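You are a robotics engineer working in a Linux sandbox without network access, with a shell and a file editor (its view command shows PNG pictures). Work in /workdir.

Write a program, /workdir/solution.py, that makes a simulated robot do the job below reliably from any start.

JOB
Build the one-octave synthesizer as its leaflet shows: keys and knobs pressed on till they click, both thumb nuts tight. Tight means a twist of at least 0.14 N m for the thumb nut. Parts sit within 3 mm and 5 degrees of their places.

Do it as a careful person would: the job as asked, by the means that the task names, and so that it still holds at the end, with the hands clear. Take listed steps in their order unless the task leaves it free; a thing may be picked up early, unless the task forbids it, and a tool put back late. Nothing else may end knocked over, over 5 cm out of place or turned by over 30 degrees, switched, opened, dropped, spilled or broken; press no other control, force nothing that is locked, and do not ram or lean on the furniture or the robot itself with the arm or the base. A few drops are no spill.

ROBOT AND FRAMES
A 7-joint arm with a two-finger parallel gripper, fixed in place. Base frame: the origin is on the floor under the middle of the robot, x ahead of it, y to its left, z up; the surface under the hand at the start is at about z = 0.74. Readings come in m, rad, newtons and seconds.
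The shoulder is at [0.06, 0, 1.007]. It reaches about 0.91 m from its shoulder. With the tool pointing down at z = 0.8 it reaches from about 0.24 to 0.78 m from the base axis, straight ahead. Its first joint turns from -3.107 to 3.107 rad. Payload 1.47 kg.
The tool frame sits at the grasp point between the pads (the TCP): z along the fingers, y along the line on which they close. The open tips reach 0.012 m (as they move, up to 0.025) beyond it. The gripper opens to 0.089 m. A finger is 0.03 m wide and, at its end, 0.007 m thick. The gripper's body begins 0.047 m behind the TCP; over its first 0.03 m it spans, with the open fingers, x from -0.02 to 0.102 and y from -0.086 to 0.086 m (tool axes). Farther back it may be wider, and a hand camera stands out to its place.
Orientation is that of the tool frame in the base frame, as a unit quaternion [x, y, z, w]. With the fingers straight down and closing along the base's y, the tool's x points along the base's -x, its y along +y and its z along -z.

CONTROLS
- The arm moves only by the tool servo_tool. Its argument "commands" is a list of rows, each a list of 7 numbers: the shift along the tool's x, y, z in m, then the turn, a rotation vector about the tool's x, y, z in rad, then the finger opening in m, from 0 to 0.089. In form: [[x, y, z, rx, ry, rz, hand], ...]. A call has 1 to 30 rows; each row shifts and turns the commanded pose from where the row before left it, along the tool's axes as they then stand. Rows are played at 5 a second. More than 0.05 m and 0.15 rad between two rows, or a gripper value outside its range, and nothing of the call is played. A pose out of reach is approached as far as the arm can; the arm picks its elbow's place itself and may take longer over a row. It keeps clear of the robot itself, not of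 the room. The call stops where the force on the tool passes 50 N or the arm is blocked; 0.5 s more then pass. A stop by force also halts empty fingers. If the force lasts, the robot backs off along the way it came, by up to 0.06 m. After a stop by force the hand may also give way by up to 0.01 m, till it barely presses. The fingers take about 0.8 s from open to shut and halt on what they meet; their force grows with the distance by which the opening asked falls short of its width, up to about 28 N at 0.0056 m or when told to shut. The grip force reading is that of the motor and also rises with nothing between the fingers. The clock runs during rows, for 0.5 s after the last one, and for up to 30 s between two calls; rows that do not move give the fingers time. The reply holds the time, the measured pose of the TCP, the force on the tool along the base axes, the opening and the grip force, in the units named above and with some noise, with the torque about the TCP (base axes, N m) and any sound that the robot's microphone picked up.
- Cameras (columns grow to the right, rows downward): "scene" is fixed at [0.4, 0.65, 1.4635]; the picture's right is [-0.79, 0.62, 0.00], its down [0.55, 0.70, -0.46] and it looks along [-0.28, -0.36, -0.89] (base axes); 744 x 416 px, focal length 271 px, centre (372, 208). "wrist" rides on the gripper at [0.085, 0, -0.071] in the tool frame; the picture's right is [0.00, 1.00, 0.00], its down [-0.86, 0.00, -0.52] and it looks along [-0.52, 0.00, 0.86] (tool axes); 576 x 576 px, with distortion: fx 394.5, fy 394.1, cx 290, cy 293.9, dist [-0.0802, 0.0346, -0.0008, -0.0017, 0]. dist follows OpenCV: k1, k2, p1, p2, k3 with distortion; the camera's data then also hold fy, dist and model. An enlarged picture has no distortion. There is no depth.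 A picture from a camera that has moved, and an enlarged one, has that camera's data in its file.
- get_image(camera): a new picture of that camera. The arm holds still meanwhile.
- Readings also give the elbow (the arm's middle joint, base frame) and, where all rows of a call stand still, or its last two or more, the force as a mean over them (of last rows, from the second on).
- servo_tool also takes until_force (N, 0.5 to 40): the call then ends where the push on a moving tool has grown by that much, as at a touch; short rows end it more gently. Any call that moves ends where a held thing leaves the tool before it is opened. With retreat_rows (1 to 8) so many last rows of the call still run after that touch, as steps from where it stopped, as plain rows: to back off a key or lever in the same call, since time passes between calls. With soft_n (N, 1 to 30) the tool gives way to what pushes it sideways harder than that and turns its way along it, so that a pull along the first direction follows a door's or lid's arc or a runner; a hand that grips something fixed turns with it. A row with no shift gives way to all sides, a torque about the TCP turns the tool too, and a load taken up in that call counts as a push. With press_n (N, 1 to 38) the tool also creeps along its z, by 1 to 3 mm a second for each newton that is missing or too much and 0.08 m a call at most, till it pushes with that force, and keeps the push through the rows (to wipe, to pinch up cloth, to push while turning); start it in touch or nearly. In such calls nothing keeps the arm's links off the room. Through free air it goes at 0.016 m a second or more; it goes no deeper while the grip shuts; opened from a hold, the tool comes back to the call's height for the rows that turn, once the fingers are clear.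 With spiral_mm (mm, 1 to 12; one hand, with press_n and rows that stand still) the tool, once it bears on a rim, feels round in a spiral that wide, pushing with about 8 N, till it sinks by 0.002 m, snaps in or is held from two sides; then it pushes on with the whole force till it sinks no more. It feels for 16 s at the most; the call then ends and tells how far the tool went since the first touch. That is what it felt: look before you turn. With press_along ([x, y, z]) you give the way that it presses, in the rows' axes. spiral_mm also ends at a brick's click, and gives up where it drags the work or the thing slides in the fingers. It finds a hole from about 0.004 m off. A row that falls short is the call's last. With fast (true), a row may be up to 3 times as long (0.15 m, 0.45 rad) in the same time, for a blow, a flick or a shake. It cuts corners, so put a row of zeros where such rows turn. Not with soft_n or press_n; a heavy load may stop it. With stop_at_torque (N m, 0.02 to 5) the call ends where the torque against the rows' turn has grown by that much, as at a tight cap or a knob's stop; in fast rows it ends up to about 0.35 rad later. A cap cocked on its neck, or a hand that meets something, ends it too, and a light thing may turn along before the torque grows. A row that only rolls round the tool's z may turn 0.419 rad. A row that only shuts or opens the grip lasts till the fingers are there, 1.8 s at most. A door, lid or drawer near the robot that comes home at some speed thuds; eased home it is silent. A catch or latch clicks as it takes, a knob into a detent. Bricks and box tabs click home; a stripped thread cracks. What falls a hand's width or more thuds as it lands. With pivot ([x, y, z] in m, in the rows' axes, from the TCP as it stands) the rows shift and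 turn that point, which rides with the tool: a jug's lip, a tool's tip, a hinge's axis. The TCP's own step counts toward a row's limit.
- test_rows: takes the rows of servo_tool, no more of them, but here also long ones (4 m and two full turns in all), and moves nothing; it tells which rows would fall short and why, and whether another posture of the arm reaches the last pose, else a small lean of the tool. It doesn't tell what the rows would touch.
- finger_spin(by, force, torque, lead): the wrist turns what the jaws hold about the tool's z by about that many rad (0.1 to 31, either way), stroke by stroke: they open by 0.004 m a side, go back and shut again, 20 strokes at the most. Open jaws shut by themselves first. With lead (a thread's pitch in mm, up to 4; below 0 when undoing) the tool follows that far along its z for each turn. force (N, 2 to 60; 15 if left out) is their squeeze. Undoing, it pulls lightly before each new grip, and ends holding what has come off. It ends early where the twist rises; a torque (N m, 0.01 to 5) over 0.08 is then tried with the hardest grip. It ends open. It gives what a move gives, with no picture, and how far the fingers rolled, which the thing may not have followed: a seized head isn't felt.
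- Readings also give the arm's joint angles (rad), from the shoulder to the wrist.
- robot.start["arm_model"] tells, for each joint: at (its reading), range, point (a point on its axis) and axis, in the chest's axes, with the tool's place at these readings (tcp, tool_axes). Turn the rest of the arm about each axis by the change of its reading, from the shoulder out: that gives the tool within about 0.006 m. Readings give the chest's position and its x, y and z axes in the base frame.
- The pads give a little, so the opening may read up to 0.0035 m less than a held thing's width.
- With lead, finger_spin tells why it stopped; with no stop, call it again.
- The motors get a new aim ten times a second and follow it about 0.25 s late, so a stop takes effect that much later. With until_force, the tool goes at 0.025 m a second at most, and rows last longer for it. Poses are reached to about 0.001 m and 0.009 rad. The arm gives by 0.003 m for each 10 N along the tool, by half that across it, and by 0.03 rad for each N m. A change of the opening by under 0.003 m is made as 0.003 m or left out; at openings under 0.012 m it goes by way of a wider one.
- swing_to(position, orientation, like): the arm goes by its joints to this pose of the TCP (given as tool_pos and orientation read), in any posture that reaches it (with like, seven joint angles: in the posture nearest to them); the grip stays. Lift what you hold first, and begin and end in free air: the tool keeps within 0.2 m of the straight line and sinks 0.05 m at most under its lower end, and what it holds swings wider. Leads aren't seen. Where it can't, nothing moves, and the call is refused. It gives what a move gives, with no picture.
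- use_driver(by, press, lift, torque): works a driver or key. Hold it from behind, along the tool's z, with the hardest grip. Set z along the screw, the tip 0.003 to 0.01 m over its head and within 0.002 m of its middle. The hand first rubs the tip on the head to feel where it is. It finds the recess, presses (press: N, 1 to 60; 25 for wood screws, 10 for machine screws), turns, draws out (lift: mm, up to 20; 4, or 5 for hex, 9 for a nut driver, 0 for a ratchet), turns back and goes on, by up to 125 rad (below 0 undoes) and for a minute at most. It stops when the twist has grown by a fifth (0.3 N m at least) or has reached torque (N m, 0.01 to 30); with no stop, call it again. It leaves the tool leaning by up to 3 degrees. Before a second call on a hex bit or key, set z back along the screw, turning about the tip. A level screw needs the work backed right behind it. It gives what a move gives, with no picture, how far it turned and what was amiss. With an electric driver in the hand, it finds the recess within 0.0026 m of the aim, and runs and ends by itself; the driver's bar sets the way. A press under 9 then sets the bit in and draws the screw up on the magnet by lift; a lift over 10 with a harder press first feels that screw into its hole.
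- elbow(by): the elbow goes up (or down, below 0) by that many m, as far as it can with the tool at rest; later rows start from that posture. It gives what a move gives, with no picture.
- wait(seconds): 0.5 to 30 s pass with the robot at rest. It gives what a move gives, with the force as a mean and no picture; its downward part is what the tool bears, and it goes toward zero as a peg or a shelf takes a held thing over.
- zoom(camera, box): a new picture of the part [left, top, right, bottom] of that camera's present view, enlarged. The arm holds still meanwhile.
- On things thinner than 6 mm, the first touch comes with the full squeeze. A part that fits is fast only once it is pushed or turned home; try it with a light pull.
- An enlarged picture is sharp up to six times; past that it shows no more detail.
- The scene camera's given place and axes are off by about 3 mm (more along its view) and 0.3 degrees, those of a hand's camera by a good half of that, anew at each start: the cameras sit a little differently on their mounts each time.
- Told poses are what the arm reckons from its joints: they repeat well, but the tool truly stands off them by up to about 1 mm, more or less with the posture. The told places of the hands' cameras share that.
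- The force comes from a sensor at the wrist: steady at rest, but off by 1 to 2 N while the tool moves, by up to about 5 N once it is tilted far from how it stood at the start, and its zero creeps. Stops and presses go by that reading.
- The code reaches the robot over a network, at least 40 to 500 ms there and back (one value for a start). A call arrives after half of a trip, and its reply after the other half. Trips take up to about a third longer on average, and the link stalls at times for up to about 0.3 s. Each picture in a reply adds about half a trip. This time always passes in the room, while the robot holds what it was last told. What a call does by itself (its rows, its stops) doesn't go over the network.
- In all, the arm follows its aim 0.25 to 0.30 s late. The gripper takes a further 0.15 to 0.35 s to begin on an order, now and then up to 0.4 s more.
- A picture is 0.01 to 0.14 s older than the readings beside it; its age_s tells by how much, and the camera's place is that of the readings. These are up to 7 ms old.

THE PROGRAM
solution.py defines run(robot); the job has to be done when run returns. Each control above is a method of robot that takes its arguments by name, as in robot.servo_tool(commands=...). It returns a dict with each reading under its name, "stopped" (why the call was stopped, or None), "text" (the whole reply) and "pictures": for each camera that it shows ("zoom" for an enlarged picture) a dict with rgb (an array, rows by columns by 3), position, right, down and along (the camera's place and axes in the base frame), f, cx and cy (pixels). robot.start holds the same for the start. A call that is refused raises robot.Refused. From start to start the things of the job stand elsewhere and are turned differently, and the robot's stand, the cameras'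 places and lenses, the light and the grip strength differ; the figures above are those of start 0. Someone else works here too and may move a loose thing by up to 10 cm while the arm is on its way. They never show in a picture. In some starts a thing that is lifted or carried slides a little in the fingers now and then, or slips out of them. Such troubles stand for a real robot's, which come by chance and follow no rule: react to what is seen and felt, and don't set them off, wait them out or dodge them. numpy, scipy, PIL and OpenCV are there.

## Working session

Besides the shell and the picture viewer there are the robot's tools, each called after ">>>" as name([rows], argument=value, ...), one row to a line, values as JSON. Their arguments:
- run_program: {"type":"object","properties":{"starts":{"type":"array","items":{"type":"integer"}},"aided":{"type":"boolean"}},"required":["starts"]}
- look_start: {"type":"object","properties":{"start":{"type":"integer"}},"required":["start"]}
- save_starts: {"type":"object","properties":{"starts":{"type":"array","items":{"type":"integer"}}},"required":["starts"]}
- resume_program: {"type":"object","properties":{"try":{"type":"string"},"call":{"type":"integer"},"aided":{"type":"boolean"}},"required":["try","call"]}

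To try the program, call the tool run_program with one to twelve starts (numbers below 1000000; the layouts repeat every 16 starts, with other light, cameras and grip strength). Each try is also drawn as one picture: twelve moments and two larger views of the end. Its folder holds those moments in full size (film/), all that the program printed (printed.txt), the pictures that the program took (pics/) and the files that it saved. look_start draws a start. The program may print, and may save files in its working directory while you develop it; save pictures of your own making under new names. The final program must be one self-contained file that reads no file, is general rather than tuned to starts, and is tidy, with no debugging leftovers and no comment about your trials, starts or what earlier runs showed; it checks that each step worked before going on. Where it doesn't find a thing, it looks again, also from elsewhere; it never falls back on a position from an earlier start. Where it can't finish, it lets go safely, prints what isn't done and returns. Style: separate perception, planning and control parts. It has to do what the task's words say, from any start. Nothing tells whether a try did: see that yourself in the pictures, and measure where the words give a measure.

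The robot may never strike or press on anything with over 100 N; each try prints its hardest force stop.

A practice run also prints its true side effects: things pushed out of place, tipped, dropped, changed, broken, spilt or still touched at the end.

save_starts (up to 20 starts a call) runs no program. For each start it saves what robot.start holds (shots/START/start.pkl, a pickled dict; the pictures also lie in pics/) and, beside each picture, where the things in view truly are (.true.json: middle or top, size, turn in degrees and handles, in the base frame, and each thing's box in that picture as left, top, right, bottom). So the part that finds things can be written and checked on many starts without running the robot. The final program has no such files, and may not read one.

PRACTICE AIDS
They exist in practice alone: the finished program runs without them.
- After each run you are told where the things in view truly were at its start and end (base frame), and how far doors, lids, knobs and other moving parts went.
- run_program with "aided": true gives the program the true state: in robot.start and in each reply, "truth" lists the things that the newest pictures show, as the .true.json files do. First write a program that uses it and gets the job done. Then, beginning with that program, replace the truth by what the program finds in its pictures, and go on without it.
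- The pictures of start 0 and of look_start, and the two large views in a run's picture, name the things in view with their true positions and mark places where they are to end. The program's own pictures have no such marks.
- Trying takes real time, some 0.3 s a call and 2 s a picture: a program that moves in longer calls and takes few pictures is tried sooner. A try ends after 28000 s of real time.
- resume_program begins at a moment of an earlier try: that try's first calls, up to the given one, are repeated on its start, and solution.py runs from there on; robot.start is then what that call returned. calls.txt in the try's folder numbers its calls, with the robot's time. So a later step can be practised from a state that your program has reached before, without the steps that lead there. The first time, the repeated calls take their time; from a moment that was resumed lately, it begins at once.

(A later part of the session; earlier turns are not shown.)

```bash
cd /workdir && cat src/a_geometry.py src/b_kit.py
```

```text
"""Builds the one-octave synthesizer from the parts that lie on the table.

The file has five parts: geometry, the kit, perception, planning and control; the job itself comes last.
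Poses are 4 x 4 matrices in the base frame. Lengths are in metres, except in the drawings of shapes (mm).
"""
import re
from collections import Counter
from contextlib import suppress
from dataclasses import dataclass, replace
from functools import cache, cached_property
from itertools import product

import cv2
import numpy as np
from scipy import ndimage
from scipy.optimize import least_squares
from scipy.spatial.transform import Rotation

# ======================================================================================================
# Geometry
# ======================================================================================================

MM = 0.001
DEG = np.pi / 180
TABLE_Z = 0.7402
UP = np.array([0.0, 0.0, 1.0])


def shift(x=0.0, y=0.0, z=0.0):
    pose = np.eye(4)
    pose[:3, 3] = x, y, z
    return pose


def turn(x=0.0, y=0.0, z=0.0):
    """The pose that turns by the rotation vector (x, y, z)."""
    pose = np.eye(4)
    pose[:3, :3] = cv2.Rodrigues(np.array([x, y, z], float))[0]
    return pose


def nudge(twist):
    return shift(*twist[:3]) @ turn(*twist[3:])


def swivel(point, angle):
    """The pose that turns about the upright line through a point."""
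    return shift(*point) @ turn(z=angle) @ shift(*-point)


def inverse(pose):
    result = np.eye(4)
    result[:3, :3] = pose[:3, :3].T
    result[:3, 3] = -pose[:3, 3] @ pose[:3, :3]
    return result


def trued(pose):
    """The pose without the rounding errors that pile up in a rotation matrix."""
    return shift(*pose[:3, 3]) @ turn(*Rotation.from_matrix(pose[:3, :3]).as_rotvec())


def transform(pose, points):
    return np.asarray(points) @ pose[:3, :3].T + pose[:3, 3]


def difference(start, end):
    """The shift and the rotation vector that lead from one pose to another, in the axes of the first."""
    step = inverse(start) @ end
    return np.r_[step[:3, 3], Rotation.from_matrix(step[:3, :3]).as_rotvec()]


def gap(start, end):
    """The distance and the angle between two poses."""
    twist = difference(start, end)
    return np.linalg.norm(twist[:3]), np.linalg.norm(twist[3:])


def heading(vector):
    return np.arctan2(vector[1], vector[0])


def wrap(angle):
    return (angle + np.pi) % (2 * np.pi) - np.pi


def unit(vectors):
    return vectors / (np.linalg.norm(vectors, axis=-1, keepdims=True) + 1e-12)


def upending(axis):
    """The least turn that makes an axis point up."""
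    return turn(*Rotation.align_vectors([UP], [axis])[0].as_rotvec())


def hand_down(yaw, pitch=0.0, roll=0.0):
    """The tool pointing down with its camera side along `yaw`; a pitch above zero raises the camera."""
    return turn(z=yaw) @ turn(x=np.pi + roll) @ turn(y=pitch)


class Solid:
    """A convex body between a lower and an upper outline, both counter-clockwise seen from above.

    Its upright edges may be `rounded` and its top edges `domed`; such edges only show where they are its outline.
    """

    def __init__(self, lower, upper, z0, z1, rounded=False, domed=False):
        n = len(lower)
        low, high = np.c_[lower, np.full(n, z0)] * MM, np.c_[upper, np.full(n, z1)] * MM
        sides = unit(np.cross(np.roll(low, -1, 0) - low, high - low))
        self.drawing = lower, upper, z0, z1, rounded, domed
        self.corners = np.vstack([low, high])
        self.normals = np.vstack([sides, -UP, UP])
        self.offsets = np.r_[(sides * low).sum(1), -z0 * MM, z1 * MM]
        self.edges = []
        for i in range(n):
            j = (i + 1) % n
            self.edges += [(low[i], low[j], sides[i], -UP, False), (high[i], high[j], sides[i], UP, domed),
                           (low[j], high[j], sides[i], sides[j], rounded)]

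    def moved(self, x, y, z):
        lower, upper, z0, z1, *finish = self.drawing
        return Solid(lower + (x, y), upper + (x, y), z0 + z, z1 + z, *finish)

    def distance(self, points):
        """How far the points are outside the farthest face; negative inside."""
        return (points @ self.normals.T - self.offsets).max(-1)

    def hides(self, points, eye):
        """Tells for each point whether its line of sight passes through the solid."""
        outside = points @ self.normals.T - self.offsets + 0.1 * MM
        rate = (eye - points) @ self.normals.T
        crossing = -outside / np.where(np.abs(rate) < 1e-12, 1e-12, rate)
        enter = np.where(rate < 0, crossing, 0).max(1)
        leave = np.where(rate >= 0, crossing, 1).min(1)
        return np.maximum(enter, 0) < leave


def rectangle(x0, x1, y0, y1):
    return np.array([[x0, y0], [x1, y0], [x1, y1], [x0, y1]], float)


def box(x0, x1, y0, y1, z0, z1):
    return Solid(rectangle(x0, x1, y0, y1), rectangle(x0, x1, y0, y1), z0, z1)


def cylinder(x, y, radius, z0, z1, top_radius=None):
    angles = np.linspace(0, 2 * np.pi, 24 if radius > 3 else 12, endpoint=False)
    circle = np.c_[np.cos(angles), np.sin(angles)]
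    return Solid([x, y] + radius * circle, [x, y] + (top_radius or radius) * circle, z0, z1, True, bool(top_radius))


class Shape:
    """Solids, and circles drawn on them, with points along all edges that a camera can see."""

    def __init__(self, solids, circles=(), spacing=2.0):
        self.solids, self.circles = solids, circles
        self.corners = np.vstack([solid.corners for solid in solids])
        self.low, self.high = self.corners.min(0), self.corners.max(0)
        self.centre = (self.low + self.high) / 2
        samples = []
        for solid in solids:
            own = np.vstack([self._sample(*edge, spacing * MM) for edge in solid.edges])
            for other in solids:
                if other is not solid:
                    own = own[other.distance(own[:, :3]) > 0.01 * MM]
            samples.append(own)
        for x, y, z, radius in circles:
            rim = cylinder(x, y, radius, z - 1, z).edges[1::3] if z else cylinder(x, y, radius, 0, 1).edges[::3]
            for start, end, _, normal, _ in rim:
                samples.append(self._sample(start, end, normal, normal, False, spacing * MM))
        samples = np.vstack(samples)
        self.points, self.tangents, self.face_a, self.face_b = np.split(samples[:, :12], 4, axis=1)
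        self.rounded = samples[:, 12] > 0

    def contains(self, points):
        return np.min([solid.distance(points) for solid in self.solids], axis=0) < 0.2 * MM

    @cached_property
    def bulk(self):
        """Points that fill the shape evenly."""
        counts = np.int32((self.high - self.low) / (2 * MM)) + 2
        points = np.stack(np.meshgrid(*map(np.linspace, self.low, self.high, counts)), -1).reshape(-1, 3)
        return points[self.contains(points)]

    @staticmethod
    def _sample(start, end, face_a, face_b, rounded, spacing):
        count = max(1, round(np.linalg.norm(end - start) / spacing))
        points = start + np.outer((np.arange(count) + 0.5) / count, end - start)
        return np.c_[points, np.tile(np.r_[unit(end - start), face_a, face_b, rounded], (count, 1))]


@dataclass(eq=False)
class Thing:
    """A shape at a place."""
    kind: str
    shape: Shape
    pose: np.ndarray
    evidence: float = 0.0  # that it points the way its pose says, where its shape doesn't tell

    @property
    def centre(self):
        return transform(self.pose, self.shape.centre)

    @property
    def corners(self):
        return transform(self.pose, self.shape.corners)

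    @property
    def points(self):
        return transform(self.pose, self.shape.points)

    @property
    def upright(self):
        return self.pose[2, 2] > 0.97

    @property
    def grounded(self):
        """Tells whether it lies on the table, rather than on or against something."""
        return np.abs(self.pose[2, :3]).max() > np.cos(6.5 * DEG) and self.corners[:, 2].min() < TABLE_Z + 3 * MM

    def at(self, pose):
        return replace(self, pose=pose)

    def moved(self, offset):
        return self.at(shift(*offset) @ self.pose)

    def levelled(self):
        """The thing turned about its centre so that the axis nearest to upright is upright."""
        axis = self.pose[:3, np.abs(self.pose[2, :3]).argmax()]
        return self.at(shift(*self.centre) @ upending(axis * np.sign(axis[2])) @ shift(*-self.centre) @ self.pose)

    def distance(self, points, far=0.1):
        """How near the nearest of the points comes, up to `far`."""
        local = transform(inverse(self.pose), points)
        local = local[((local > self.shape.low - far) & (local < self.shape.high + far)).all(1)]
        return min(solid.distance(local).min(initial=far) for solid in self.shape.solids) if len(local) else far


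# ======================================================================================================
# The kit. In the case's frame x runs to the right along the keyboard and y to the back, with the origin
# on the table under the middle of the rear row of pins. A part's origin is the middle of its underside.
# ======================================================================================================

KEY_PITCH = 23.5
BLACK_X = [(i - 3) * KEY_PITCH for i in (0, 1, 3, 4, 5)]
WHITE_X = [(i - 3.5) * KEY_PITCH for i in range(8)]
WHITE_ORDER = ["CF key", "DGA key", "EB key", "CF key", "DGA key", "DGA key", "EB key", "END key"]
KNOB_X = {"red knob": -60, "yellow knob": -20, "green knob": 20, "blue knob": 60}
STUD_X = [-106.5, 106.5]
ROUND = ["thumb nut", *KNOB_X]


def white_key(tail_left, tail_right):
    return Shape([box(-11.25, 11.25, -57.25, -15.7, 0, 18), box(tail_left, tail_right, -15.7, 57.25, 0, 18)])


def black_key():
    cap = Solid(rectangle(-6, 6, -35.75, 13.3), rectangle(-5.2, 5.2, -31.75, 13.3), 18, 28)
    return Shape([box(-6, 6, -35.75, 35.75, 0, 18), cap])


def knob():
    return Shape([cylinder(0, 0, 9.6, 0, 15.4), cylinder(0, 0, 9.6, 15.4, 17.8, top_radius=7.0)])


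def panel():
    rings = [(x, 9, 12, radius) for x in KNOB_X.values() for radius in (4, 10.5, 13)]
    return Shape([box(-117.5, 117.5, -28, 28, 0, 12)], rings + [(x, 6, 12, 3.1) for x in STUD_X], spacing=3)


def empty_case():
    walls = [box(-117.5, -95.5, -109.5, 50.5, 0, 35), box(95.5, 117.5, -109.5, 50.5, 0, 35),
             box(-95.4, 95.4, 14, 50.5, 0, 35), box(-95.4, 95.4, -109.5, -104.5, 0, 22),
             box(-95.4, 95.4, -104.5, 14, 0, 16)]
    pins = [cylinder(x, y, 2, 16, 25) for xs, ys in ((WHITE_X, (0, -83)), (BLACK_X, (0, -48)))
            for x in xs for y in ys]
    posts = [cylinder(x, 30, 3, 35, 58) for x in KNOB_X.values()] + [cylinder(x, 27, 2.5, 35, 57) for x in STUD_X]
    return Shape(walls + pins + posts, spacing=3)


SHAPES = {"case": empty_case(), "panel": panel(), "black key": black_key(), "CF key": white_key(-11.25, 4.75),
          "DGA key": white_key(-4.75, 4.75), "EB key": white_key(-4.75, 11.25),
          "END key": Shape([box(-11.25, 11.25, -57.25, 57.25, 0, 18)]),
          "thumb nut": Shape([cylinder(0, 0, 10.5, 4, 15), cylinder(0, 0, 6.3, 0, 4)],
                             [(0, 0, 0, 2.8), (0, 0, 15, 2.8)]),
          **{kind: knob() for kind in KNOB_X}}
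# The room that the leaflet takes up; it leans back from the line y = 0.
LEAFLET = Shape([Solid(rectangle(-209, 209, -9, 200), rectangle(-209, 209, 147, 200), 0, 270)], spacing=12)


@dataclass(frozen=True)
class Fitting:
    """How a kind of part is held and put on. Heights are those of its underside above the table, in mm."""
    pinch: tuple  # where the finger tips hold it, in its own frame
    yaws: tuple  # the directions of the camera side in that frame, in degrees
    hover: float  # just clear of everything under it
    engaged: float  # it only gets this low with its holes on their pins
    release: float
    press_y: float = 0  # where it is pressed, from its middle
    forces: tuple = ()  # the pushes to try until it clicks


ANY_WAY = tuple(range(90, 450, 30))
FITTINGS = {"black key": Fitting((0, 0, 15), (90,), 36, 24.5, 20, -8, (12, 18, 26)),
            "panel": Fitting((0, 0, 6), (0, 180), 65, 50, 40.5, -14),
            "thumb nut": Fitting((0, 0, 4), ANY_WAY, 64, 55, 50.5),
            **dict.fromkeys(WHITE_ORDER, Fitting((0, -33, 12.5), (90,), 48, 24.5, 22, -33, (14, 20, 28))),
            **dict.fromkeys(KNOB_X, Fitting((0, 0, 4), ANY_WAY, 65, 54, 49.5, 0, (24, 30, 36)))}


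@dataclass(frozen=True)
class Step:
    name: str
    kind: str
    place: tuple  # in the case's frame, mm

    def pose(self, case, height=None):
        """The part's pose in its place, or at a height straight above it."""
        x, y, z = self.place
        return case.pose @ shift(x * MM, y * MM, (z if height is None else height) * MM)


STEPS = [*(Step(f"black key {i + 1}", "black key", (x, -24, 16)) for i, x in enumerate(BLACK_X)),
         *(Step(f"white key {i + 1} ({note})", kind, (x, -45.5, 16))
           for i, (note, kind, x) in enumerate(zip("CDEFGABC", WHITE_ORDER, WHITE_X))),
         Step("panel", "panel", (0, 21, 35)),
         *(Step(f"{side} thumb nut", "thumb nut", (x, 27, 47)) for side, x in zip(("left", "right"), STUD_X)),
         *(Step(kind, kind, (x, 30, 48)) for kind, x in KNOB_X.items())]


@cache
def assembly(count):
    """The case with the parts of the first steps on it."""
    solids, circles = list(SHAPES["case"].solids), []
    for step in STEPS[:count]:
        solids += [solid.moved(*step.place) for solid in SHAPES[step.kind].solids]
        circles += [np.add(circle, (*step.place, 0)) for circle in SHAPES[step.kind].circles if circle[2]]
    return Shape(solids, circles, spacing=3)


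def lying(thing, x, y, yaw=0.0):
    """The thing turned by `yaw` and set on the table with its centre over (x, y)."""
    thing = thing.at(turn(z=yaw) @ thing.pose)
    return thing.moved([*(x, y) - thing.centre[:2], TABLE_Z - thing.corners[:, 2].min()])


def settled(thing, ground):
    """The thing tilted and lowered till it rests on the ground, a function that gives the heights under points."""
    thing = thing.levelled()
    bulk = thing.shape.bulk
    under = transform(thing.pose, bulk[~thing.shape.contains(bulk - 2.2 * MM * thing.pose[2, :3])])
    middle = transform(thing.pose, bulk.mean(0))
    slopes = np.array(list(product(np.sinh(np.arange(-18, 19) / 6) / 14, repeat=2)), np.float32)
    lifts = (np.float32(ground(under) - under[:, 2]) - slopes @ np.float32(under - middle)[:, :2].T).max(1)
    best = np.argmin(lifts + 0.5 * MM * np.linalg.norm(slopes, axis=1))
    tilt = inverse(upending([*-slopes[best], 1]))
    return thing.at(shift(*middle + lifts[best] * UP) @ tilt @ shift(*-middle) @ thing.pose)


@cache
def rests(kind, fallen=False):
    """A thing of this kind in each of the ways in which it is laid out, or in which it can lie after a fall."""
    rolls = [0, 90, -90] if kind == "black key" else [0]
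    if fallen and kind != "panel":
        rolls = [0, 90, 180] if kind in ROUND else [0, 90, -90, 180]
    things = [Thing(kind, SHAPES[kind], turn(y=roll * DEG)) for roll in rolls]
    return [settled(thing, lambda points: TABLE_Z) if kind in WHITE_ORDER else thing for thing in things]


def tip_length(opening):
    """How far the finger tips reach beyond the TCP."""
    return np.interp(opening / MM, [0, 12, 22, 35, 56, 72, 89], [24.3, 25.2, 25.3, 24.6, 21.9, 17.9, 12.5]) * MM


@cache
def hand_shape(opening):
    """The hand in the tool's frame, for an opening in whole millimetres."""
    tip, inner = tip_length(opening * MM) / MM, opening / 2
    elbow = 53 + 0.375 * opening
    solids = [box(-22, 32, -52, 52, -75, -47), box(-22, 32, -52, 52, -150, -75), cylinder(0, 0, 46, -260, -130),
              box(-55, -22, -19, 19, -118, -76), box(32, 100, -15, 15, -105, -62), box(100, 112, -15, 15, -105, -72)]
    for side in (-1, 1):
        def outline(half_width, near, far):
            return rectangle(-half_width, half_width, *sorted([side * near, side * far]))

        solids += [Solid(outline(15, inner, inner + 7), outline(15, inner, inner + 7), tip - 13, tip),
                   Solid(outline(14, inner, inner + 18), outline(14, inner, inner + 13.5), tip - 36, tip - 13),
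                   Solid(outline(16, 15, elbow), outline(15, inner + 1, inner + 19), -45, tip - 36),
                   Solid(outline(16, 15, elbow), outline(16, 15, elbow), -68, -45)]
    return Shape(solids, spacing=5)


def hand(pose, opening):
    return Thing("hand", hand_shape(round(opening / MM)), pose)
```

```bash
cd /workdir && cat src/c_view.py
```

```text
# ======================================================================================================
# Perception
# ======================================================================================================

class View:
    """A picture with its camera. `mount` corrects the camera's told place, in the camera's own axes."""

    def __init__(self, picture, mount, hand=None):
        self.rgb = picture["rgb"]
        self.hand = hand
        self.size = np.array(self.rgb.shape[1::-1])
        axes = np.array([picture["right"], picture["down"], picture["along"]]).T
        self.told = shift(*picture["position"])
        self.told[:3, :3] = Rotation.from_matrix(axes).as_matrix()
        self.pose = self.told @ mount
        self.focal = np.array([picture["f"], picture.get("fy", picture["f"])])
        self.middle = np.array([picture["cx"], picture["cy"]])
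        self.distortion = np.array(picture.get("dist", np.zeros(5)), float)

    @property
    def eye(self):
        return self.pose[:3, 3]

    def project(self, points):
        local = (np.asarray(points) - self.eye) @ self.pose[:3, :3]
        depth = np.maximum(local[..., 2], 0.005)
        x, y = local[..., 0] / depth, local[..., 1] / depth
        k1, k2, p1, p2, _ = self.distortion
        square = np.minimum(x * x + y * y, 2.0)
        gain = 1 + k1 * square + k2 * square ** 2
        return np.stack([x * gain + 2 * p1 * x * y + p2 * (square + 2 * x * x),
                         y * gain + 2 * p2 * x * y + p1 * (square + 2 * y * y)], -1) * self.focal + self.middle

    def shows(self, points, border=2):
        pixels = self.project(points)
        return ((pixels > border) & (pixels < self.size - 1 - border)).all(-1)

    def locate(self, pixels, z):
        """The points at height z that these pixels show."""
        matrix = np.array([[self.focal[0], 0, self.middle[0]], [0, self.focal[1], self.middle[1]], [0, 0, 1]])
        flat = cv2.undistortPoints(np.array(pixels, float).reshape(-1, 1, 2), matrix, self.distortion)[:, 0]
        rays = np.c_[flat, np.ones(len(flat))] @ self.pose[:3, :3].T
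        return self.eye + rays * (z - self.eye[2]) / np.minimum(rays[:, 2:], -1e-3)

    def silhouette(self, things):
        mask = np.zeros(self.rgb.shape[:2], np.uint8)
        for thing in things:
            for solid in thing.shape.solids:
                corners = transform(thing.pose, solid.corners)
                if ((corners - self.eye) @ self.pose[:3, 2] > 0.01).all():
                    cv2.fillConvexPoly(mask, cv2.convexHull(np.int32(self.project(corners) * 16)), 1, shift=4)
        return mask > 0

    @cached_property
    def smooth(self):
        return cv2.GaussianBlur(self.rgb.astype(np.float32), (0, 0), 0.8)

    @cached_property
    def tint(self):
        """How much greener and how much warmer than the table each pixel is, whatever the light on it."""
        red, green, blue = cv2.GaussianBlur(np.log(np.float32(self.rgb) + 4), (0, 0), 1.0).transpose(2, 0, 1)
        tint = np.dstack([2 * green - red - blue, red - blue])
        pixels = np.indices(self.size // 8).reshape(2, -1).T * 8
        samples = tint[tuple(pixels.T[::-1])]
        near = np.linalg.norm(self.locate(pixels, TABLE_Z)[:, :2], axis=1) < 0.8
        greenish = near & (np.abs(samples - (0.35, -0.15)) < (0.2, 0.3)).all(1)
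        return tint - (np.median(samples[greenish], axis=0) if greenish.mean() > 0.03 else (0.32, -0.14))

    @cached_property
    def bare(self):
        """The pixels that have the colour of the table; in glare its green runs over, and it looks paler."""
        pale = (self.smooth[..., 1] > 251) & (self.tint[..., 0] < 0)
        return np.hypot(self.tint[..., 0] / np.where(pale, 0.22, 0.13), self.tint[..., 1] / 0.33) < 1

    @cached_property
    def clear(self):
        """The pixels that the hand leaves free."""
        return ~grow(self.silhouette([self.hand] if self.hand else []), 5)

    def patch(self, pose, half_width, half_length):
        """The grey picture, at 4 pixels to the mm, of a rectangle round a pose; None if it isn't all in view."""
        across, along = np.meshgrid(*[np.arange(-half, half + 0.1, 0.25) for half in (half_width, half_length)])
        points = transform(pose, np.stack([across, along, np.zeros_like(along)], -1) * MM)
        pixels = np.float32(self.project(points))
        if self.shows(points).all() and cv2.remap(np.uint8(self.clear), pixels, None, cv2.INTER_NEAREST).all():
            return cv2.remap(self.smooth, pixels, None, cv2.INTER_LINEAR).mean(2)
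        return None

    def change(self, earlier, z):
        """How much each pixel differs from an earlier picture from about the same place, whatever the exposure."""
        pixels = np.indices(self.size[::-1])[::-1].reshape(2, -1).T
        sources = np.float32(earlier.project(self.locate(pixels, z))).reshape(*self.size[::-1], 2)
        before = np.log(cv2.remap(earlier.smooth, sources, None, cv2.INTER_LINEAR, borderMode=cv2.BORDER_REPLICATE) + 10)
        now = np.log(self.smooth + 10)
        now -= np.median((now - before)[self.clear], axis=0)
        return np.maximum(now - cv2.dilate(before, np.ones((5, 5))), cv2.erode(before, np.ones((5, 5))) - now).max(2)


def grow(mask, pixels):
    kernel = cv2.getStructuringElement(cv2.MORPH_ELLIPSE, (2 * pixels + 1, 2 * pixels + 1))
    return cv2.dilate(np.uint8(mask), kernel) > 0


def shrink(mask, pixels):
    return ~grow(~mask, pixels)


class Edges:
    """The edges of a thing that a view should show, each with the picture's contrast across it."""

    def __init__(self, view, thing, others, span):
        shape = thing.shape
        sight = unit(transform(inverse(thing.pose), view.eye) - shape.points)
        facing_a, facing_b = (sight * shape.face_a).sum(1), (sight * shape.face_b).sum(1)
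        outline = facing_a * facing_b < 0
        index = np.nonzero(outline | ((facing_a > 0) & ~shape.rounded))[0]
        points = transform(thing.pose, shape.points[index])
        pixels = view.project(points)
        seen = view.shows(points, 4)
        seen[seen] = view.clear[tuple(np.int32(pixels[seen]).T[::-1])]
        for blocker in (thing, *others):
            into = inverse(blocker.pose)
            for solid in blocker.shape.solids:
                seen[seen] = ~solid.hides(transform(into, points[seen]), transform(into, view.eye))
        index = index[seen]
        self.own, self.points, self.pixels = shape.points[index], points[seen], pixels[seen]
        self.outline = outline[index] | ((shape.face_a * shape.face_b).sum(1)[index] > 0.999)
        along = unit(view.project(transform(thing.pose, self.own + 0.1 * MM * shape.tangents[index])) - self.pixels)
        self.across = along[:, ::-1] * (-1, 1)
        self.rate = np.stack([((view.project(self.points + 0.1 * MM * axis) - self.pixels) * self.across).sum(1)
                              for axis in np.eye(3)], 1) / (0.1 * MM)
        self.offsets = np.arange(-span, span + 0.25, 0.5)
        self.contrast = self._contrast(view, along) if len(index) else np.zeros((0, len(self.offsets)))

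    def _contrast(self, view, along):
        steps = np.r_[self.offsets[0] - 0.5, self.offsets, self.offsets[-1] + 0.5]
        line = self.pixels[:, None] + steps[:, None] * self.across[:, None]
        colours = np.mean([cv2.remap(view.smooth, np.float32(line + side * along[:, None]), None, cv2.INTER_LINEAR,
                                     borderMode=cv2.BORDER_REPLICATE) for side in (-1.5, 0, 1.5)], axis=0)
        return np.linalg.norm(colours[:, 2:] - colours[:, :-2], axis=2)

    def sensitivity(self, frame):
        """By how many pixels each edge moves for a shift along, or a turn about, each axis of the frame."""
        axes = frame[:3, :3]
        return np.c_[self.rate @ axes, np.cross(self.points - frame[:3, 3], self.rate) @ axes]

    def ridges(self):
        """The strength, 0 to 1, of the contrast wherever it peaks."""
        peaks = self.contrast >= ndimage.maximum_filter1d(self.contrast, 5, axis=1)
        peaks[:, [0, -1]] = False
        return peaks * self.contrast ** 2 / (self.contrast ** 2 + 5.0 ** 2)

    def nearest(self, tolerance):
        """The offset and the strength of the best contrast peak near each edge."""
        ridges = self.ridges()
        merit = ridges * np.sqrt(self.contrast) * np.exp(-0.5 * (self.offsets / tolerance) ** 2)
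        rows, best = np.arange(len(merit)), np.clip(merit.argmax(1), 1, len(self.offsets) - 2)
        left, top, right = (self.contrast[rows, best + i] for i in (-1, 0, 1))
        between = np.clip(0.5 * (left - right) / np.minimum(left - 2 * top + right, -1e-6), -1, 1)
        offset = self.offsets[best] + 0.5 * between
        return offset, ridges[rows, best] / (1 + (offset / tolerance) ** 2) ** 2


@dataclass
class Fit:
    thing: Thing
    support: float  # the share of its edges that the picture confirms


def best_twist(view, thing, frame, reach, others):
    """Searches the whole reach for the twist that puts most edges on contrast."""
    leverage = Edges(view, thing, others, 1).sensitivity(frame)
    if len(leverage) < 6:
        return np.zeros(6)
    extent = np.percentile(np.abs(leverage), 90, axis=0) * reach
    edges = Edges(view, thing, others, int(min(np.linalg.norm(extent) + 4, 120)))
    step = 1.5
    while np.prod(2 * (counts := np.int32(extent / step + 0.5)) + 1.0) > 25000:
        step *= 1.1
    grid = np.stack(np.meshgrid(*[np.arange(-n, n + 1) / max(n, 1) for n in counts]), -1).reshape(-1, 6)
    blur = max(1.2, 0.6 * step)
    some = slice(None, None, 1 + len(leverage) // 200)
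    merit = np.minimum(1, 5 * blur * ndimage.gaussian_filter1d(edges.ridges()[some], 2 * blur, axis=1))
    merit *= np.where(edges.outline[some], 1, 0.5)[:, None]
    columns = np.float32(grid * reach) @ np.float32(2 * leverage[some].T) + len(edges.offsets) / 2
    columns = np.clip(np.int32(columns), 0, len(edges.offsets) - 1)
    score = merit[np.arange(len(merit)), columns].mean(1) - 0.02 * (grid ** 2).sum(1)
    return grid[score.argmax()] * reach


def fit(view, thing, frame, reach, others=()):
    """Moves the thing onto its edges in the picture, by about `reach` at most along and about the frame's axes."""
    reach = np.asarray(reach, float)
    twist = best_twist(view, thing, frame, reach, others)

    def moved():
        return thing.at(trued(frame @ nudge(twist) @ inverse(frame) @ thing.pose))

    for tolerance in (3.0, 2.0, 1.2, 1.2):
        edges = Edges(view, moved(), others, 6)
        if edges.outline.sum() < 6:
            return Fit(thing, 0.0)
        offset, weight = edges.nearest(tolerance)
        rates = edges.sensitivity(shift(*frame[:3, :3] @ twist[:3]) @ frame) * reach
        trust = weight * min(1, 100 / len(weight))
        share = np.divide(twist, reach, out=np.zeros(6), where=reach > 0)
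        twist = twist + reach * np.linalg.solve(rates.T @ (rates * trust[:, None]) + 4 * np.eye(6),
                                                rates.T @ (trust * offset) - 4 * share)
    return Fit(moved(), float(np.mean(weight > 0.2)))


def turns_unseen(thing):
    """Tells whether the thing looks the same however it is turned on the table."""
    return thing.kind in ROUND and abs(thing.pose[2, 2]) > 0.9


def fit_on_table(view, thing, distance, angle, others=()):
    angle = 0 if turns_unseen(thing) else angle
    return fit(view, thing, shift(*thing.centre), [distance, distance, 0, 0, 0, angle], others)
```

```bash
cd /workdir && cat src/d_find.py
```

```text
class Table:
    """A map of the table top within the arm's reach, made from pictures from above."""

    CELL = 0.005
    SIZE = 440

    def __init__(self, views):
        points = self.points(np.indices((self.SIZE, self.SIZE)).transpose(2, 1, 0))
        seen, bare = np.zeros((2, self.SIZE, self.SIZE), int)
        for view in views:
            pixels = np.float32(view.project(points))
            light = np.log(view.smooth.mean(2) + 10)
            even = cv2.morphologyEx(light, cv2.MORPH_GRADIENT, np.ones((5, 5))) < 0.2
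            telling = view.clear & (view.bare | (view.smooth.min(2) < 240))
            seen += cv2.remap(np.uint8(telling), pixels, None, cv2.INTER_NEAREST)
            bare += cv2.remap(np.uint8(view.clear & view.bare & even), pixels, None, cv2.INTER_NEAREST)
        labels, _ = ndimage.label(shrink(2 * bare > seen, 2))
        near = np.bincount(labels[np.linalg.norm(points[..., :2], axis=2) < 0.75])
        surface = grow(np.isin(labels, 1 + np.nonzero(near[1:] > 0.05 * near[1:].max(initial=0))[0]), 3)
        self.outline = bounding_rectangle(cv2.findNonZero(np.uint8(surface)))
        self.top = cv2.fillConvexPoly(np.zeros(seen.shape, np.uint8), self.outline, 1) > 0
        self.bare = self.top & grow(bare > 0, 1)
        self.covered = self.top & (seen > 0) & ~self.bare
        self.room = ndimage.distance_transform_edt(self.top) * self.CELL

    def points(self, cells):
        flat = (np.asarray(cells) - self.SIZE / 2) * self.CELL
        return np.concatenate([flat, np.full_like(flat[..., :1], TABLE_Z)], -1)

    def cells(self, points):
        return np.clip(np.int32(np.round(np.asarray(points)[..., :2] / self.CELL + self.SIZE / 2)), 0, self.SIZE - 1)

    def margin(self, points):
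        """How far the points are inside the table's edge."""
        return self.room[tuple(self.cells(points).T[::-1])]

    def mask(self, view):
        """The pixels of a view that look at the table."""
        corners = self.points(self.outline)
        rim = np.linspace(corners, np.roll(corners, -1, 0), 20, axis=1).reshape(-1, 3)
        return cv2.fillPoly(np.zeros(view.rgb.shape[:2], np.uint8), [np.int32(view.project(rim))], 1) > 0

    def find_leaflet(self, case):
        """The leaflet stands where its footprint is covered and has bare table before it and beside it."""
        covered = cv2.fillConvexPoly(np.uint8(self.covered), cv2.convexHull(self.cells(case.corners)), 0)
        x, y = np.meshgrid(*[np.arange(-55, 56) * self.CELL] * 2)
        best, best_score = None, 0.015 / self.CELL ** 2
        for yaw in heading(case.pose[:3, 0]) + np.arange(-60, 60, 1.5) * DEG:
            across, behind = np.abs(x * np.cos(yaw) + y * np.sin(yaw)), y * np.cos(yaw) - x * np.sin(yaw)
            footprint = (across < 0.203) & (behind > 0) & (behind < 0.1)
            border = (across < 0.223) & (behind > -0.02) & (behind < 0.1) & ~footprint
            score = (cv2.filter2D(np.float32(covered), -1, np.float32(footprint) - border)
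                     - 2 * cv2.filter2D(np.float32(self.bare), -1, np.float32(footprint) - 0.25 * border))
            _, top, _, cell = cv2.minMaxLoc(score)
            if top > best_score:
                best, best_score = Thing("leaflet", LEAFLET, shift(*self.points(cell)) @ turn(z=yaw)), top
        return best


# Colours as View.tint measures them.
TINTS = {"grey": (-0.27, 0.08), "thumb nut": (0.05, 0.7), "red knob": (-1.0, 1.0), "yellow knob": (0.45, 1.25),
         "green knob": (0.8, -0.12), "blue knob": (-0.35, -0.75)}


def largest_region(mask):
    labels, count = ndimage.label(mask)
    return labels == 1 + np.bincount(labels.ravel(), minlength=2)[1:].argmax() if count else mask


def bounding_rectangle(cells):
    """The corners of the rectangle round the cells that runs along most of their outline."""
    hull = cv2.convexHull(cells)[:, 0]
    rim = np.linspace(hull, np.roll(hull, -1, 0), 20, axis=1).reshape(-1, 2)
    lengths = np.linalg.norm(np.roll(rim, -1, 0) - rim, axis=1)

    def along(angle):
        local = rim @ turn(z=angle)[:2, :2]
        return lengths @ np.exp(-np.minimum(local - local.min(0), local.max(0) - local).min(1))

    axes = turn(z=max(np.arange(0, 90, 0.25) * DEG, key=along))[:2, :2]
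    (x0, y0), (x1, y1) = (hull @ axes).min(0), (hull @ axes).max(0)
    return np.int32(np.round(rectangle(x0, x1, y0, y1) @ axes.T))


def match_silhouette(view, evidence, pixel, span, thing):
    """Slides the thing's silhouette over the half-size evidence round a pixel; gives the best gain and pose."""
    anchor = view.project(thing.centre)
    outlines = [(view.project(transform(thing.pose, solid.corners)) - anchor) / 2 for solid in thing.shape.solids[:5]]
    radius = int(np.abs(np.vstack(outlines)).max()) + 1
    template = np.zeros((2 * radius + 1,) * 2, np.uint8)
    for outline in outlines:
        cv2.fillConvexPoly(template, cv2.convexHull(np.int32((outline + radius) * 16)), 1, shift=4)
    window = cv2.getRectSubPix(evidence, (2 * (radius + span) + 1,) * 2, tuple(map(float, pixel // 2 + 1)))
    _, gain, _, place = cv2.minMaxLoc(cv2.matchTemplate(window, np.float32(template), cv2.TM_CCORR))
    centre = view.locate(2 * (pixel // 2 + place - span) + 0.5, thing.centre[2])[0]
    return 4 * gain, thing.moved(centre - thing.centre)


def hole_darkness(view, thing):
    """How dark a spot there is on the part's upper face, where its underside has a hole; 0 if that isn't in view."""
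    y, half_length = (0, 6.5) if thing.kind in ROUND else (-41, 10)
    patch = view.patch(thing.pose @ shift(0, y * MM, thing.shape.high[2] * (thing.pose[2, 2] > 0)), 6.5, half_length)
    if patch is None:
        return 0.0
    patch = np.log(cv2.GaussianBlur(patch, (0, 0), 4) + 10)
    return float(cv2.morphologyEx(patch, cv2.MORPH_BLACKHAT, np.ones((35, 35)))[14:-14, 16:-16].max())


def label_darkness(view, key, y):
    """How much print there is on a white key's top, about `y` from its middle; 0 if that isn't in view."""
    patch = view.patch(key.pose @ shift(0, y * MM, key.shape.high[2]), 8, 4.5)
    if patch is None:
        return 0.0
    patch = cv2.GaussianBlur(patch, (0, 0), 2)
    return float(np.percentile(cv2.morphologyEx(patch, cv2.MORPH_BLACKHAT, np.ones((21, 21))), 95))


def right_side_up(view, thing):
    """Tells whether a white key or a knob shows its hole just when its pose has it upside down."""
    if thing.kind not in (*WHITE_ORDER, *KNOB_X) or abs(thing.pose[2, 2]) < 0.8:
        return True
    return (hole_darkness(view, thing) > 0.2) == (thing.pose[2, 2] < 0)


def colour_fits(view, thing):
    """Tells whether the picture has the thing's colour where the thing should be."""
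    inside = shrink(view.silhouette([thing]), 1) & view.clear
    around = grow(inside, 20) & ~grow(inside, 6) & view.bare
    around = around if around.sum() > 50 else view.bare
    if inside.sum() < 10 or not around.any():
        return False
    tint = np.median(view.tint[inside], axis=0)
    brightness = np.log(np.percentile(view.smooth[inside].max(1), 70) / np.median(view.smooth[around].max(1)))
    nearest = min(TINTS, key=lambda name: np.linalg.norm(tint - TINTS[name]))
    if nearest in ("thumb nut", "yellow knob") and thing.upright:
        if hole_darkness(view, thing) > 0.2 or tint[1] < 0.6:
            nearest = "thumb nut"
        elif brightness > 0.3:
            nearest = "yellow knob"
    if thing.kind in ROUND:
        return nearest == thing.kind
    return nearest == "grey" and {"black key": brightness < 0.45, "case": True}.get(thing.kind, brightness > -0.05)


def is_gone(view, thing):
    """Tells whether the view shows bare table where the thing should be."""
    inside = shrink(view.silhouette([thing]), 2) & view.clear
    return inside.sum() > 20 and view.bare[inside].mean() > 0.6


def identify(view, thing, others):
    """Fits a part in a close view. It may turn out to be a white key of another kind, or to lie in another way."""
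    def tried(guess):
        result = fit_on_table(view, guess, 0.01, 8 * DEG, others)
        return result if right_side_up(view, result.thing) else Fit(guess, 0.0)

    if not thing.grounded:
        return fit(view, thing, shift(*thing.centre), [0.005, 0.005, 0.005, 0.15, 0.15, 0.12], others)
    expected = tried(thing)
    if expected.support > 0.9:
        return expected
    kinds = sorted(set(WHITE_ORDER)) if thing.kind in WHITE_ORDER else [thing.kind]
    along = heading(thing.pose[:3, 1]) - np.pi / 2
    rivals = [tried(lying(model, *thing.centre[:2], along + yaw * DEG)) for kind in kinds for model in rests(kind, True)
              for yaw in ([0] if turns_unseen(model) else range(0, 360, 20 if kind in ROUND else 180))]
    rival = max(rivals, key=lambda result: result.support)
    return rival if rival.support > max(expected.support + 0.08, 0.7) else expected


class Relief:
    """The heights of the things on the table."""

    CELL = 0.0015
    SIZE = 1400

    def __init__(self, things):
        heights = np.full((self.SIZE, self.SIZE), TABLE_Z, np.float32)
        solids = [transform(thing.pose, solid.corners) for thing in things for solid in thing.shape.solids]
        for corners in sorted(solids, key=lambda corners: corners[:, 2].max()):
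            cv2.fillConvexPoly(heights, cv2.convexHull(self.cells(corners)), float(corners[:, 2].max()))
        # The second map overlooks pins and rims, for a part that lies close beside them.
        self.maps = heights, cv2.erode(heights, np.ones((7, 7)))

    def cells(self, points):
        return np.clip(np.int32(np.round(points[:, :2] / self.CELL + self.SIZE / 2)), 0, self.SIZE - 1)

    def lodgings(self, view, thing):
        """The poses in which a thing can rest, on the line of sight on which the view has it."""
        pixel, found = view.project(thing.centre), []
        for heights in self.maps:
            rest = thing
            for _ in range(3):
                rest = settled(rest, lambda points: heights[tuple(self.cells(points).T[::-1])])
                rest = rest.moved(view.locate(pixel, rest.centre[2])[0] - rest.centre)
            if not found or np.greater(gap(found[0].pose, rest.pose), (0.002, 0.04)).any():
                found.append(rest)
        return found


class Scan:
    """A view from above, sorted into the pixels that show something new and those that show nothing."""

    def __init__(self, view, table, known):
        self.view = view
        self.usable = view.clear & shrink(table.mask(view), 2) & ~grow(view.silhouette(known), 2)
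        self.new, self.empty = self.usable & ~view.bare, 1.0 * (self.usable & shrink(view.bare, 1))
        self.smallest = 0.4 * np.pi * (0.0094 * view.focal[0] / (view.eye[2] - TABLE_Z)) ** 2

    def compare(self, earlier, case):
        """Takes in the case as well, by what has changed on it since an earlier picture."""
        change = self.view.change(earlier, TABLE_Z + 0.03)
        over = grow(self.view.silhouette([case]), 2) & self.view.clear
        self.usable |= over
        self.new |= over & (change > 0.25) & ~self.view.bare
        self.empty += 0.4 * (over & (change < 0.06))

    def guesses(self, blob, models):
        """The models, in the poses in which their silhouettes cover most of a blob; the best first."""
        view, pixels = self.view, np.argwhere(blob)[:, ::-1]
        pixel = np.int32(pixels.mean(0))
        span = int(np.abs(pixels - pixel).max() / 2) + 2
        x, y, _ = view.locate(pixel, TABLE_Z + 0.01)[0]
        evidence = np.float32((grow(blob, 2) & self.new) - self.empty)
        half = np.pad(cv2.resize(evidence, None, fx=0.5, fy=0.5, interpolation=cv2.INTER_AREA), 1)
        found = []
        for model in models:
            if view.silhouette([lying(model, x, y)]).sum() < 3 * len(pixels):
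                yaws = [0] if turns_unseen(model) else np.arange(0, 360, 7.5) * DEG
                tried = [match_silhouette(view, half, pixel, span, lying(model, x, y, yaw)) for yaw in yaws]
                gains = np.array([gain for gain, _ in tried])
                found += [tried[i] for i in np.nonzero(gains >= ndimage.maximum_filter1d(gains, 7, mode="wrap"))[0]]
        found.sort(key=lambda item: -item[0])
        return [thing for gain, thing in found[:12] if gain > 0.7 * found[0][0]]

    def cover(self, thing):
        """By how many pixels the thing explains what is new, and the share that these are of its silhouette."""
        inside = self.view.silhouette([thing])
        pixels = self.new[inside].sum() - self.empty[inside].sum()
        return pixels, pixels / max(1, self.usable[inside].sum())

    def things(self, models):
        """The things like these models that lie on the table."""
        view, found = self.view, []
        while (blob := largest_region(grow(shrink(self.new, 1), 1))).sum() > self.smallest:
            fits = [fit_on_table(view, guess, 0.006, 6 * DEG) for guess in self.guesses(blob, models)
                    if colour_fits(view, guess)]
            best = max((result for result in fits if self.cover(result.thing)[1] > 0.45), default=None,
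                       key=lambda result: self.cover(result.thing)[0] * (1 + result.support))
            inside = view.silhouette([best.thing]) if best else blob
            if best and best.support > 0.45 and view.shows(best.thing.corners).all():
                if (shown := self.usable[inside].mean()) > 0.75:
                    found.append(Fit(best.thing, best.support * shown))
            self.new &= ~(grow(inside, 3) if (inside & blob).any() else blob)
        return found

    def strays(self, kind, relief):
        """The poses in which a part that has fallen may lie: any way up, and on or against other things."""
        view, found = self.view, []
        left = grow(shrink(self.new, 1), 1)
        for _ in range(4):
            blob = left & largest_region(grow(left, 6))
            left &= ~blob
            if blob.sum() > self.smallest:
                fits = [fit_on_table(view, rest, 0.006, 7 * DEG) if rest.grounded
                        else fit(view, rest, shift(*rest.centre), [0.006, 0.006, 0, 0.15, 0.15, 0.12])
                        for guess in self.guesses(blob, rests(kind, True))
                        if kind not in ROUND or colour_fits(view, guess) for rest in relief.lodgings(view, guess)]
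                found += [Fit(result.thing, result.support * self.cover(result.thing)[1] ** 0.5) for result in fits
                          if self.cover(result.thing)[1] > 0.2 and self.usable[view.silhouette([result.thing])].mean() > 0.6
                          and right_side_up(view, result.thing)]
        return found


def calibrate(views, case):
    """Finds how the camera sits on its mount, and the case's pose, from pictures of the case from several sides."""
    def placed(values):
        return case.at(case.pose @ shift(*values[6:8]) @ turn(z=values[8]))

    def misfit(values, matches):
        errors = [values / [0.003, 0.003, 0.003, 0.004, 0.004, 0.004, 1, 1, 1] * 0.1]
        for view, edges, targets, scale in matches:
            view.pose = view.told @ nudge(values[:6])
            pixels = view.project(transform(placed(values).pose, edges.own))
            errors.append(scale * ((pixels - targets) * edges.across).sum(1))
        return np.concatenate(errors)

    values = np.zeros(9)
    for doubt in (1.0, 0.5, 0.15):
        for view in views:
            view.pose = view.told @ nudge(values[:6])
        reach = doubt * np.array([0.012, 0.012, 0.008, 0, 0, 0.03])
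        fits = [fit(view, placed(values), shift(*case.centre), reach) for view in views]
        matches = []
        for view, result in zip(views, fits):
            if result.support > max(0.5, 0.8 * max(other.support for other in fits)):
                edges = Edges(view, result.thing, (), 6)
                offset, weight = edges.nearest(1.2)
                scale = np.sqrt(weight / weight.sum()) * np.linalg.norm(view.eye - case.centre) / view.focal[0] / MM
                matches.append((view, edges, edges.pixels + offset[:, None] * edges.across, scale))
        values = least_squares(misfit, values, x_scale=MM, args=(matches,)).x
    return (nudge(values[:6]), placed(values)) if len(matches) >= 3 else None


class World:
    """What is known to be on the table."""

    def __init__(self, table, case):
        self.table, self.case = table, case
        self.leaflet = table.find_leaflet(case)
        self.loose = []
        self.lost = None  # the kind of a part that has fallen or has been moved, until it turns up
        self.portrait = None  # the case from above, as it looked after the last step

    @property
    def fixtures(self):
        return [self.case, self.leaflet] if self.leaflet else [self.case]

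    def obstacles(self, without=None):
        return self.fixtures + [thing for thing in self.loose if thing is not without]

    def update(self, views, needed):
        """Takes in what views from above show; `needed` counts the parts of each kind that are still loose."""
        self._follow_case(views)
        self.loose = [thing for thing in self.loose if not any(is_gone(view, thing) for view in views)]
        if self._lacks(needed):
            self._find_lost(views)
        odd = [thing for thing in self.loose if not (thing.upright and thing.grounded)]
        models = [model for kind in needed for model in rests(kind)]
        seen = [result for view in views for result in Scan(view, self.table, self.fixtures + odd).things(models)]
        seen.sort(key=lambda result: -result.support)
        earlier, self.loose = [thing for thing in self.loose if thing not in odd], odd
        for thing in [result.thing for result in seen] + earlier:
            core = (thing.points + thing.centre) / 2
            if all(other.distance(core) > 0 for other in self.loose if other.grounded):
                self.loose.append(thing)
        if not self._lacks(needed):
            self.lost = None

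    def _lacks(self, needed):
        return sum(thing.kind == self.lost for thing in self.loose) < needed[self.lost]

    def _follow_case(self, views):
        """Finds the case again if the views don't show it where it was."""
        showing = [view for view in views if view.shows(self.case.corners).all()]
        if showing and all(fit_on_table(view, self.case, 0.005, 0.03).support < 0.5 for view in showing):
            found = [result for view in views
                     for result in Scan(view, self.table, self.fixtures[1:]).things([self.case.at(np.eye(4))])]
            self.case = max(found + [Fit(self.case, 0.55)], key=lambda result: result.support).thing

    def _find_lost(self, views):
        relief, found = Relief([self.case] + self.loose), []
        for view in views:
            scan = Scan(view, self.table, self.obstacles())
            if self.portrait and np.linalg.norm(view.eye - self.portrait.eye) < 0.01:
                scan.compare(self.portrait, self.case)
            found += scan.strays(self.lost, relief)
        best = max(found, key=lambda result: result.support, default=None)
        if best and best.support > 0.3:
            self.loose.append(best.thing)
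```

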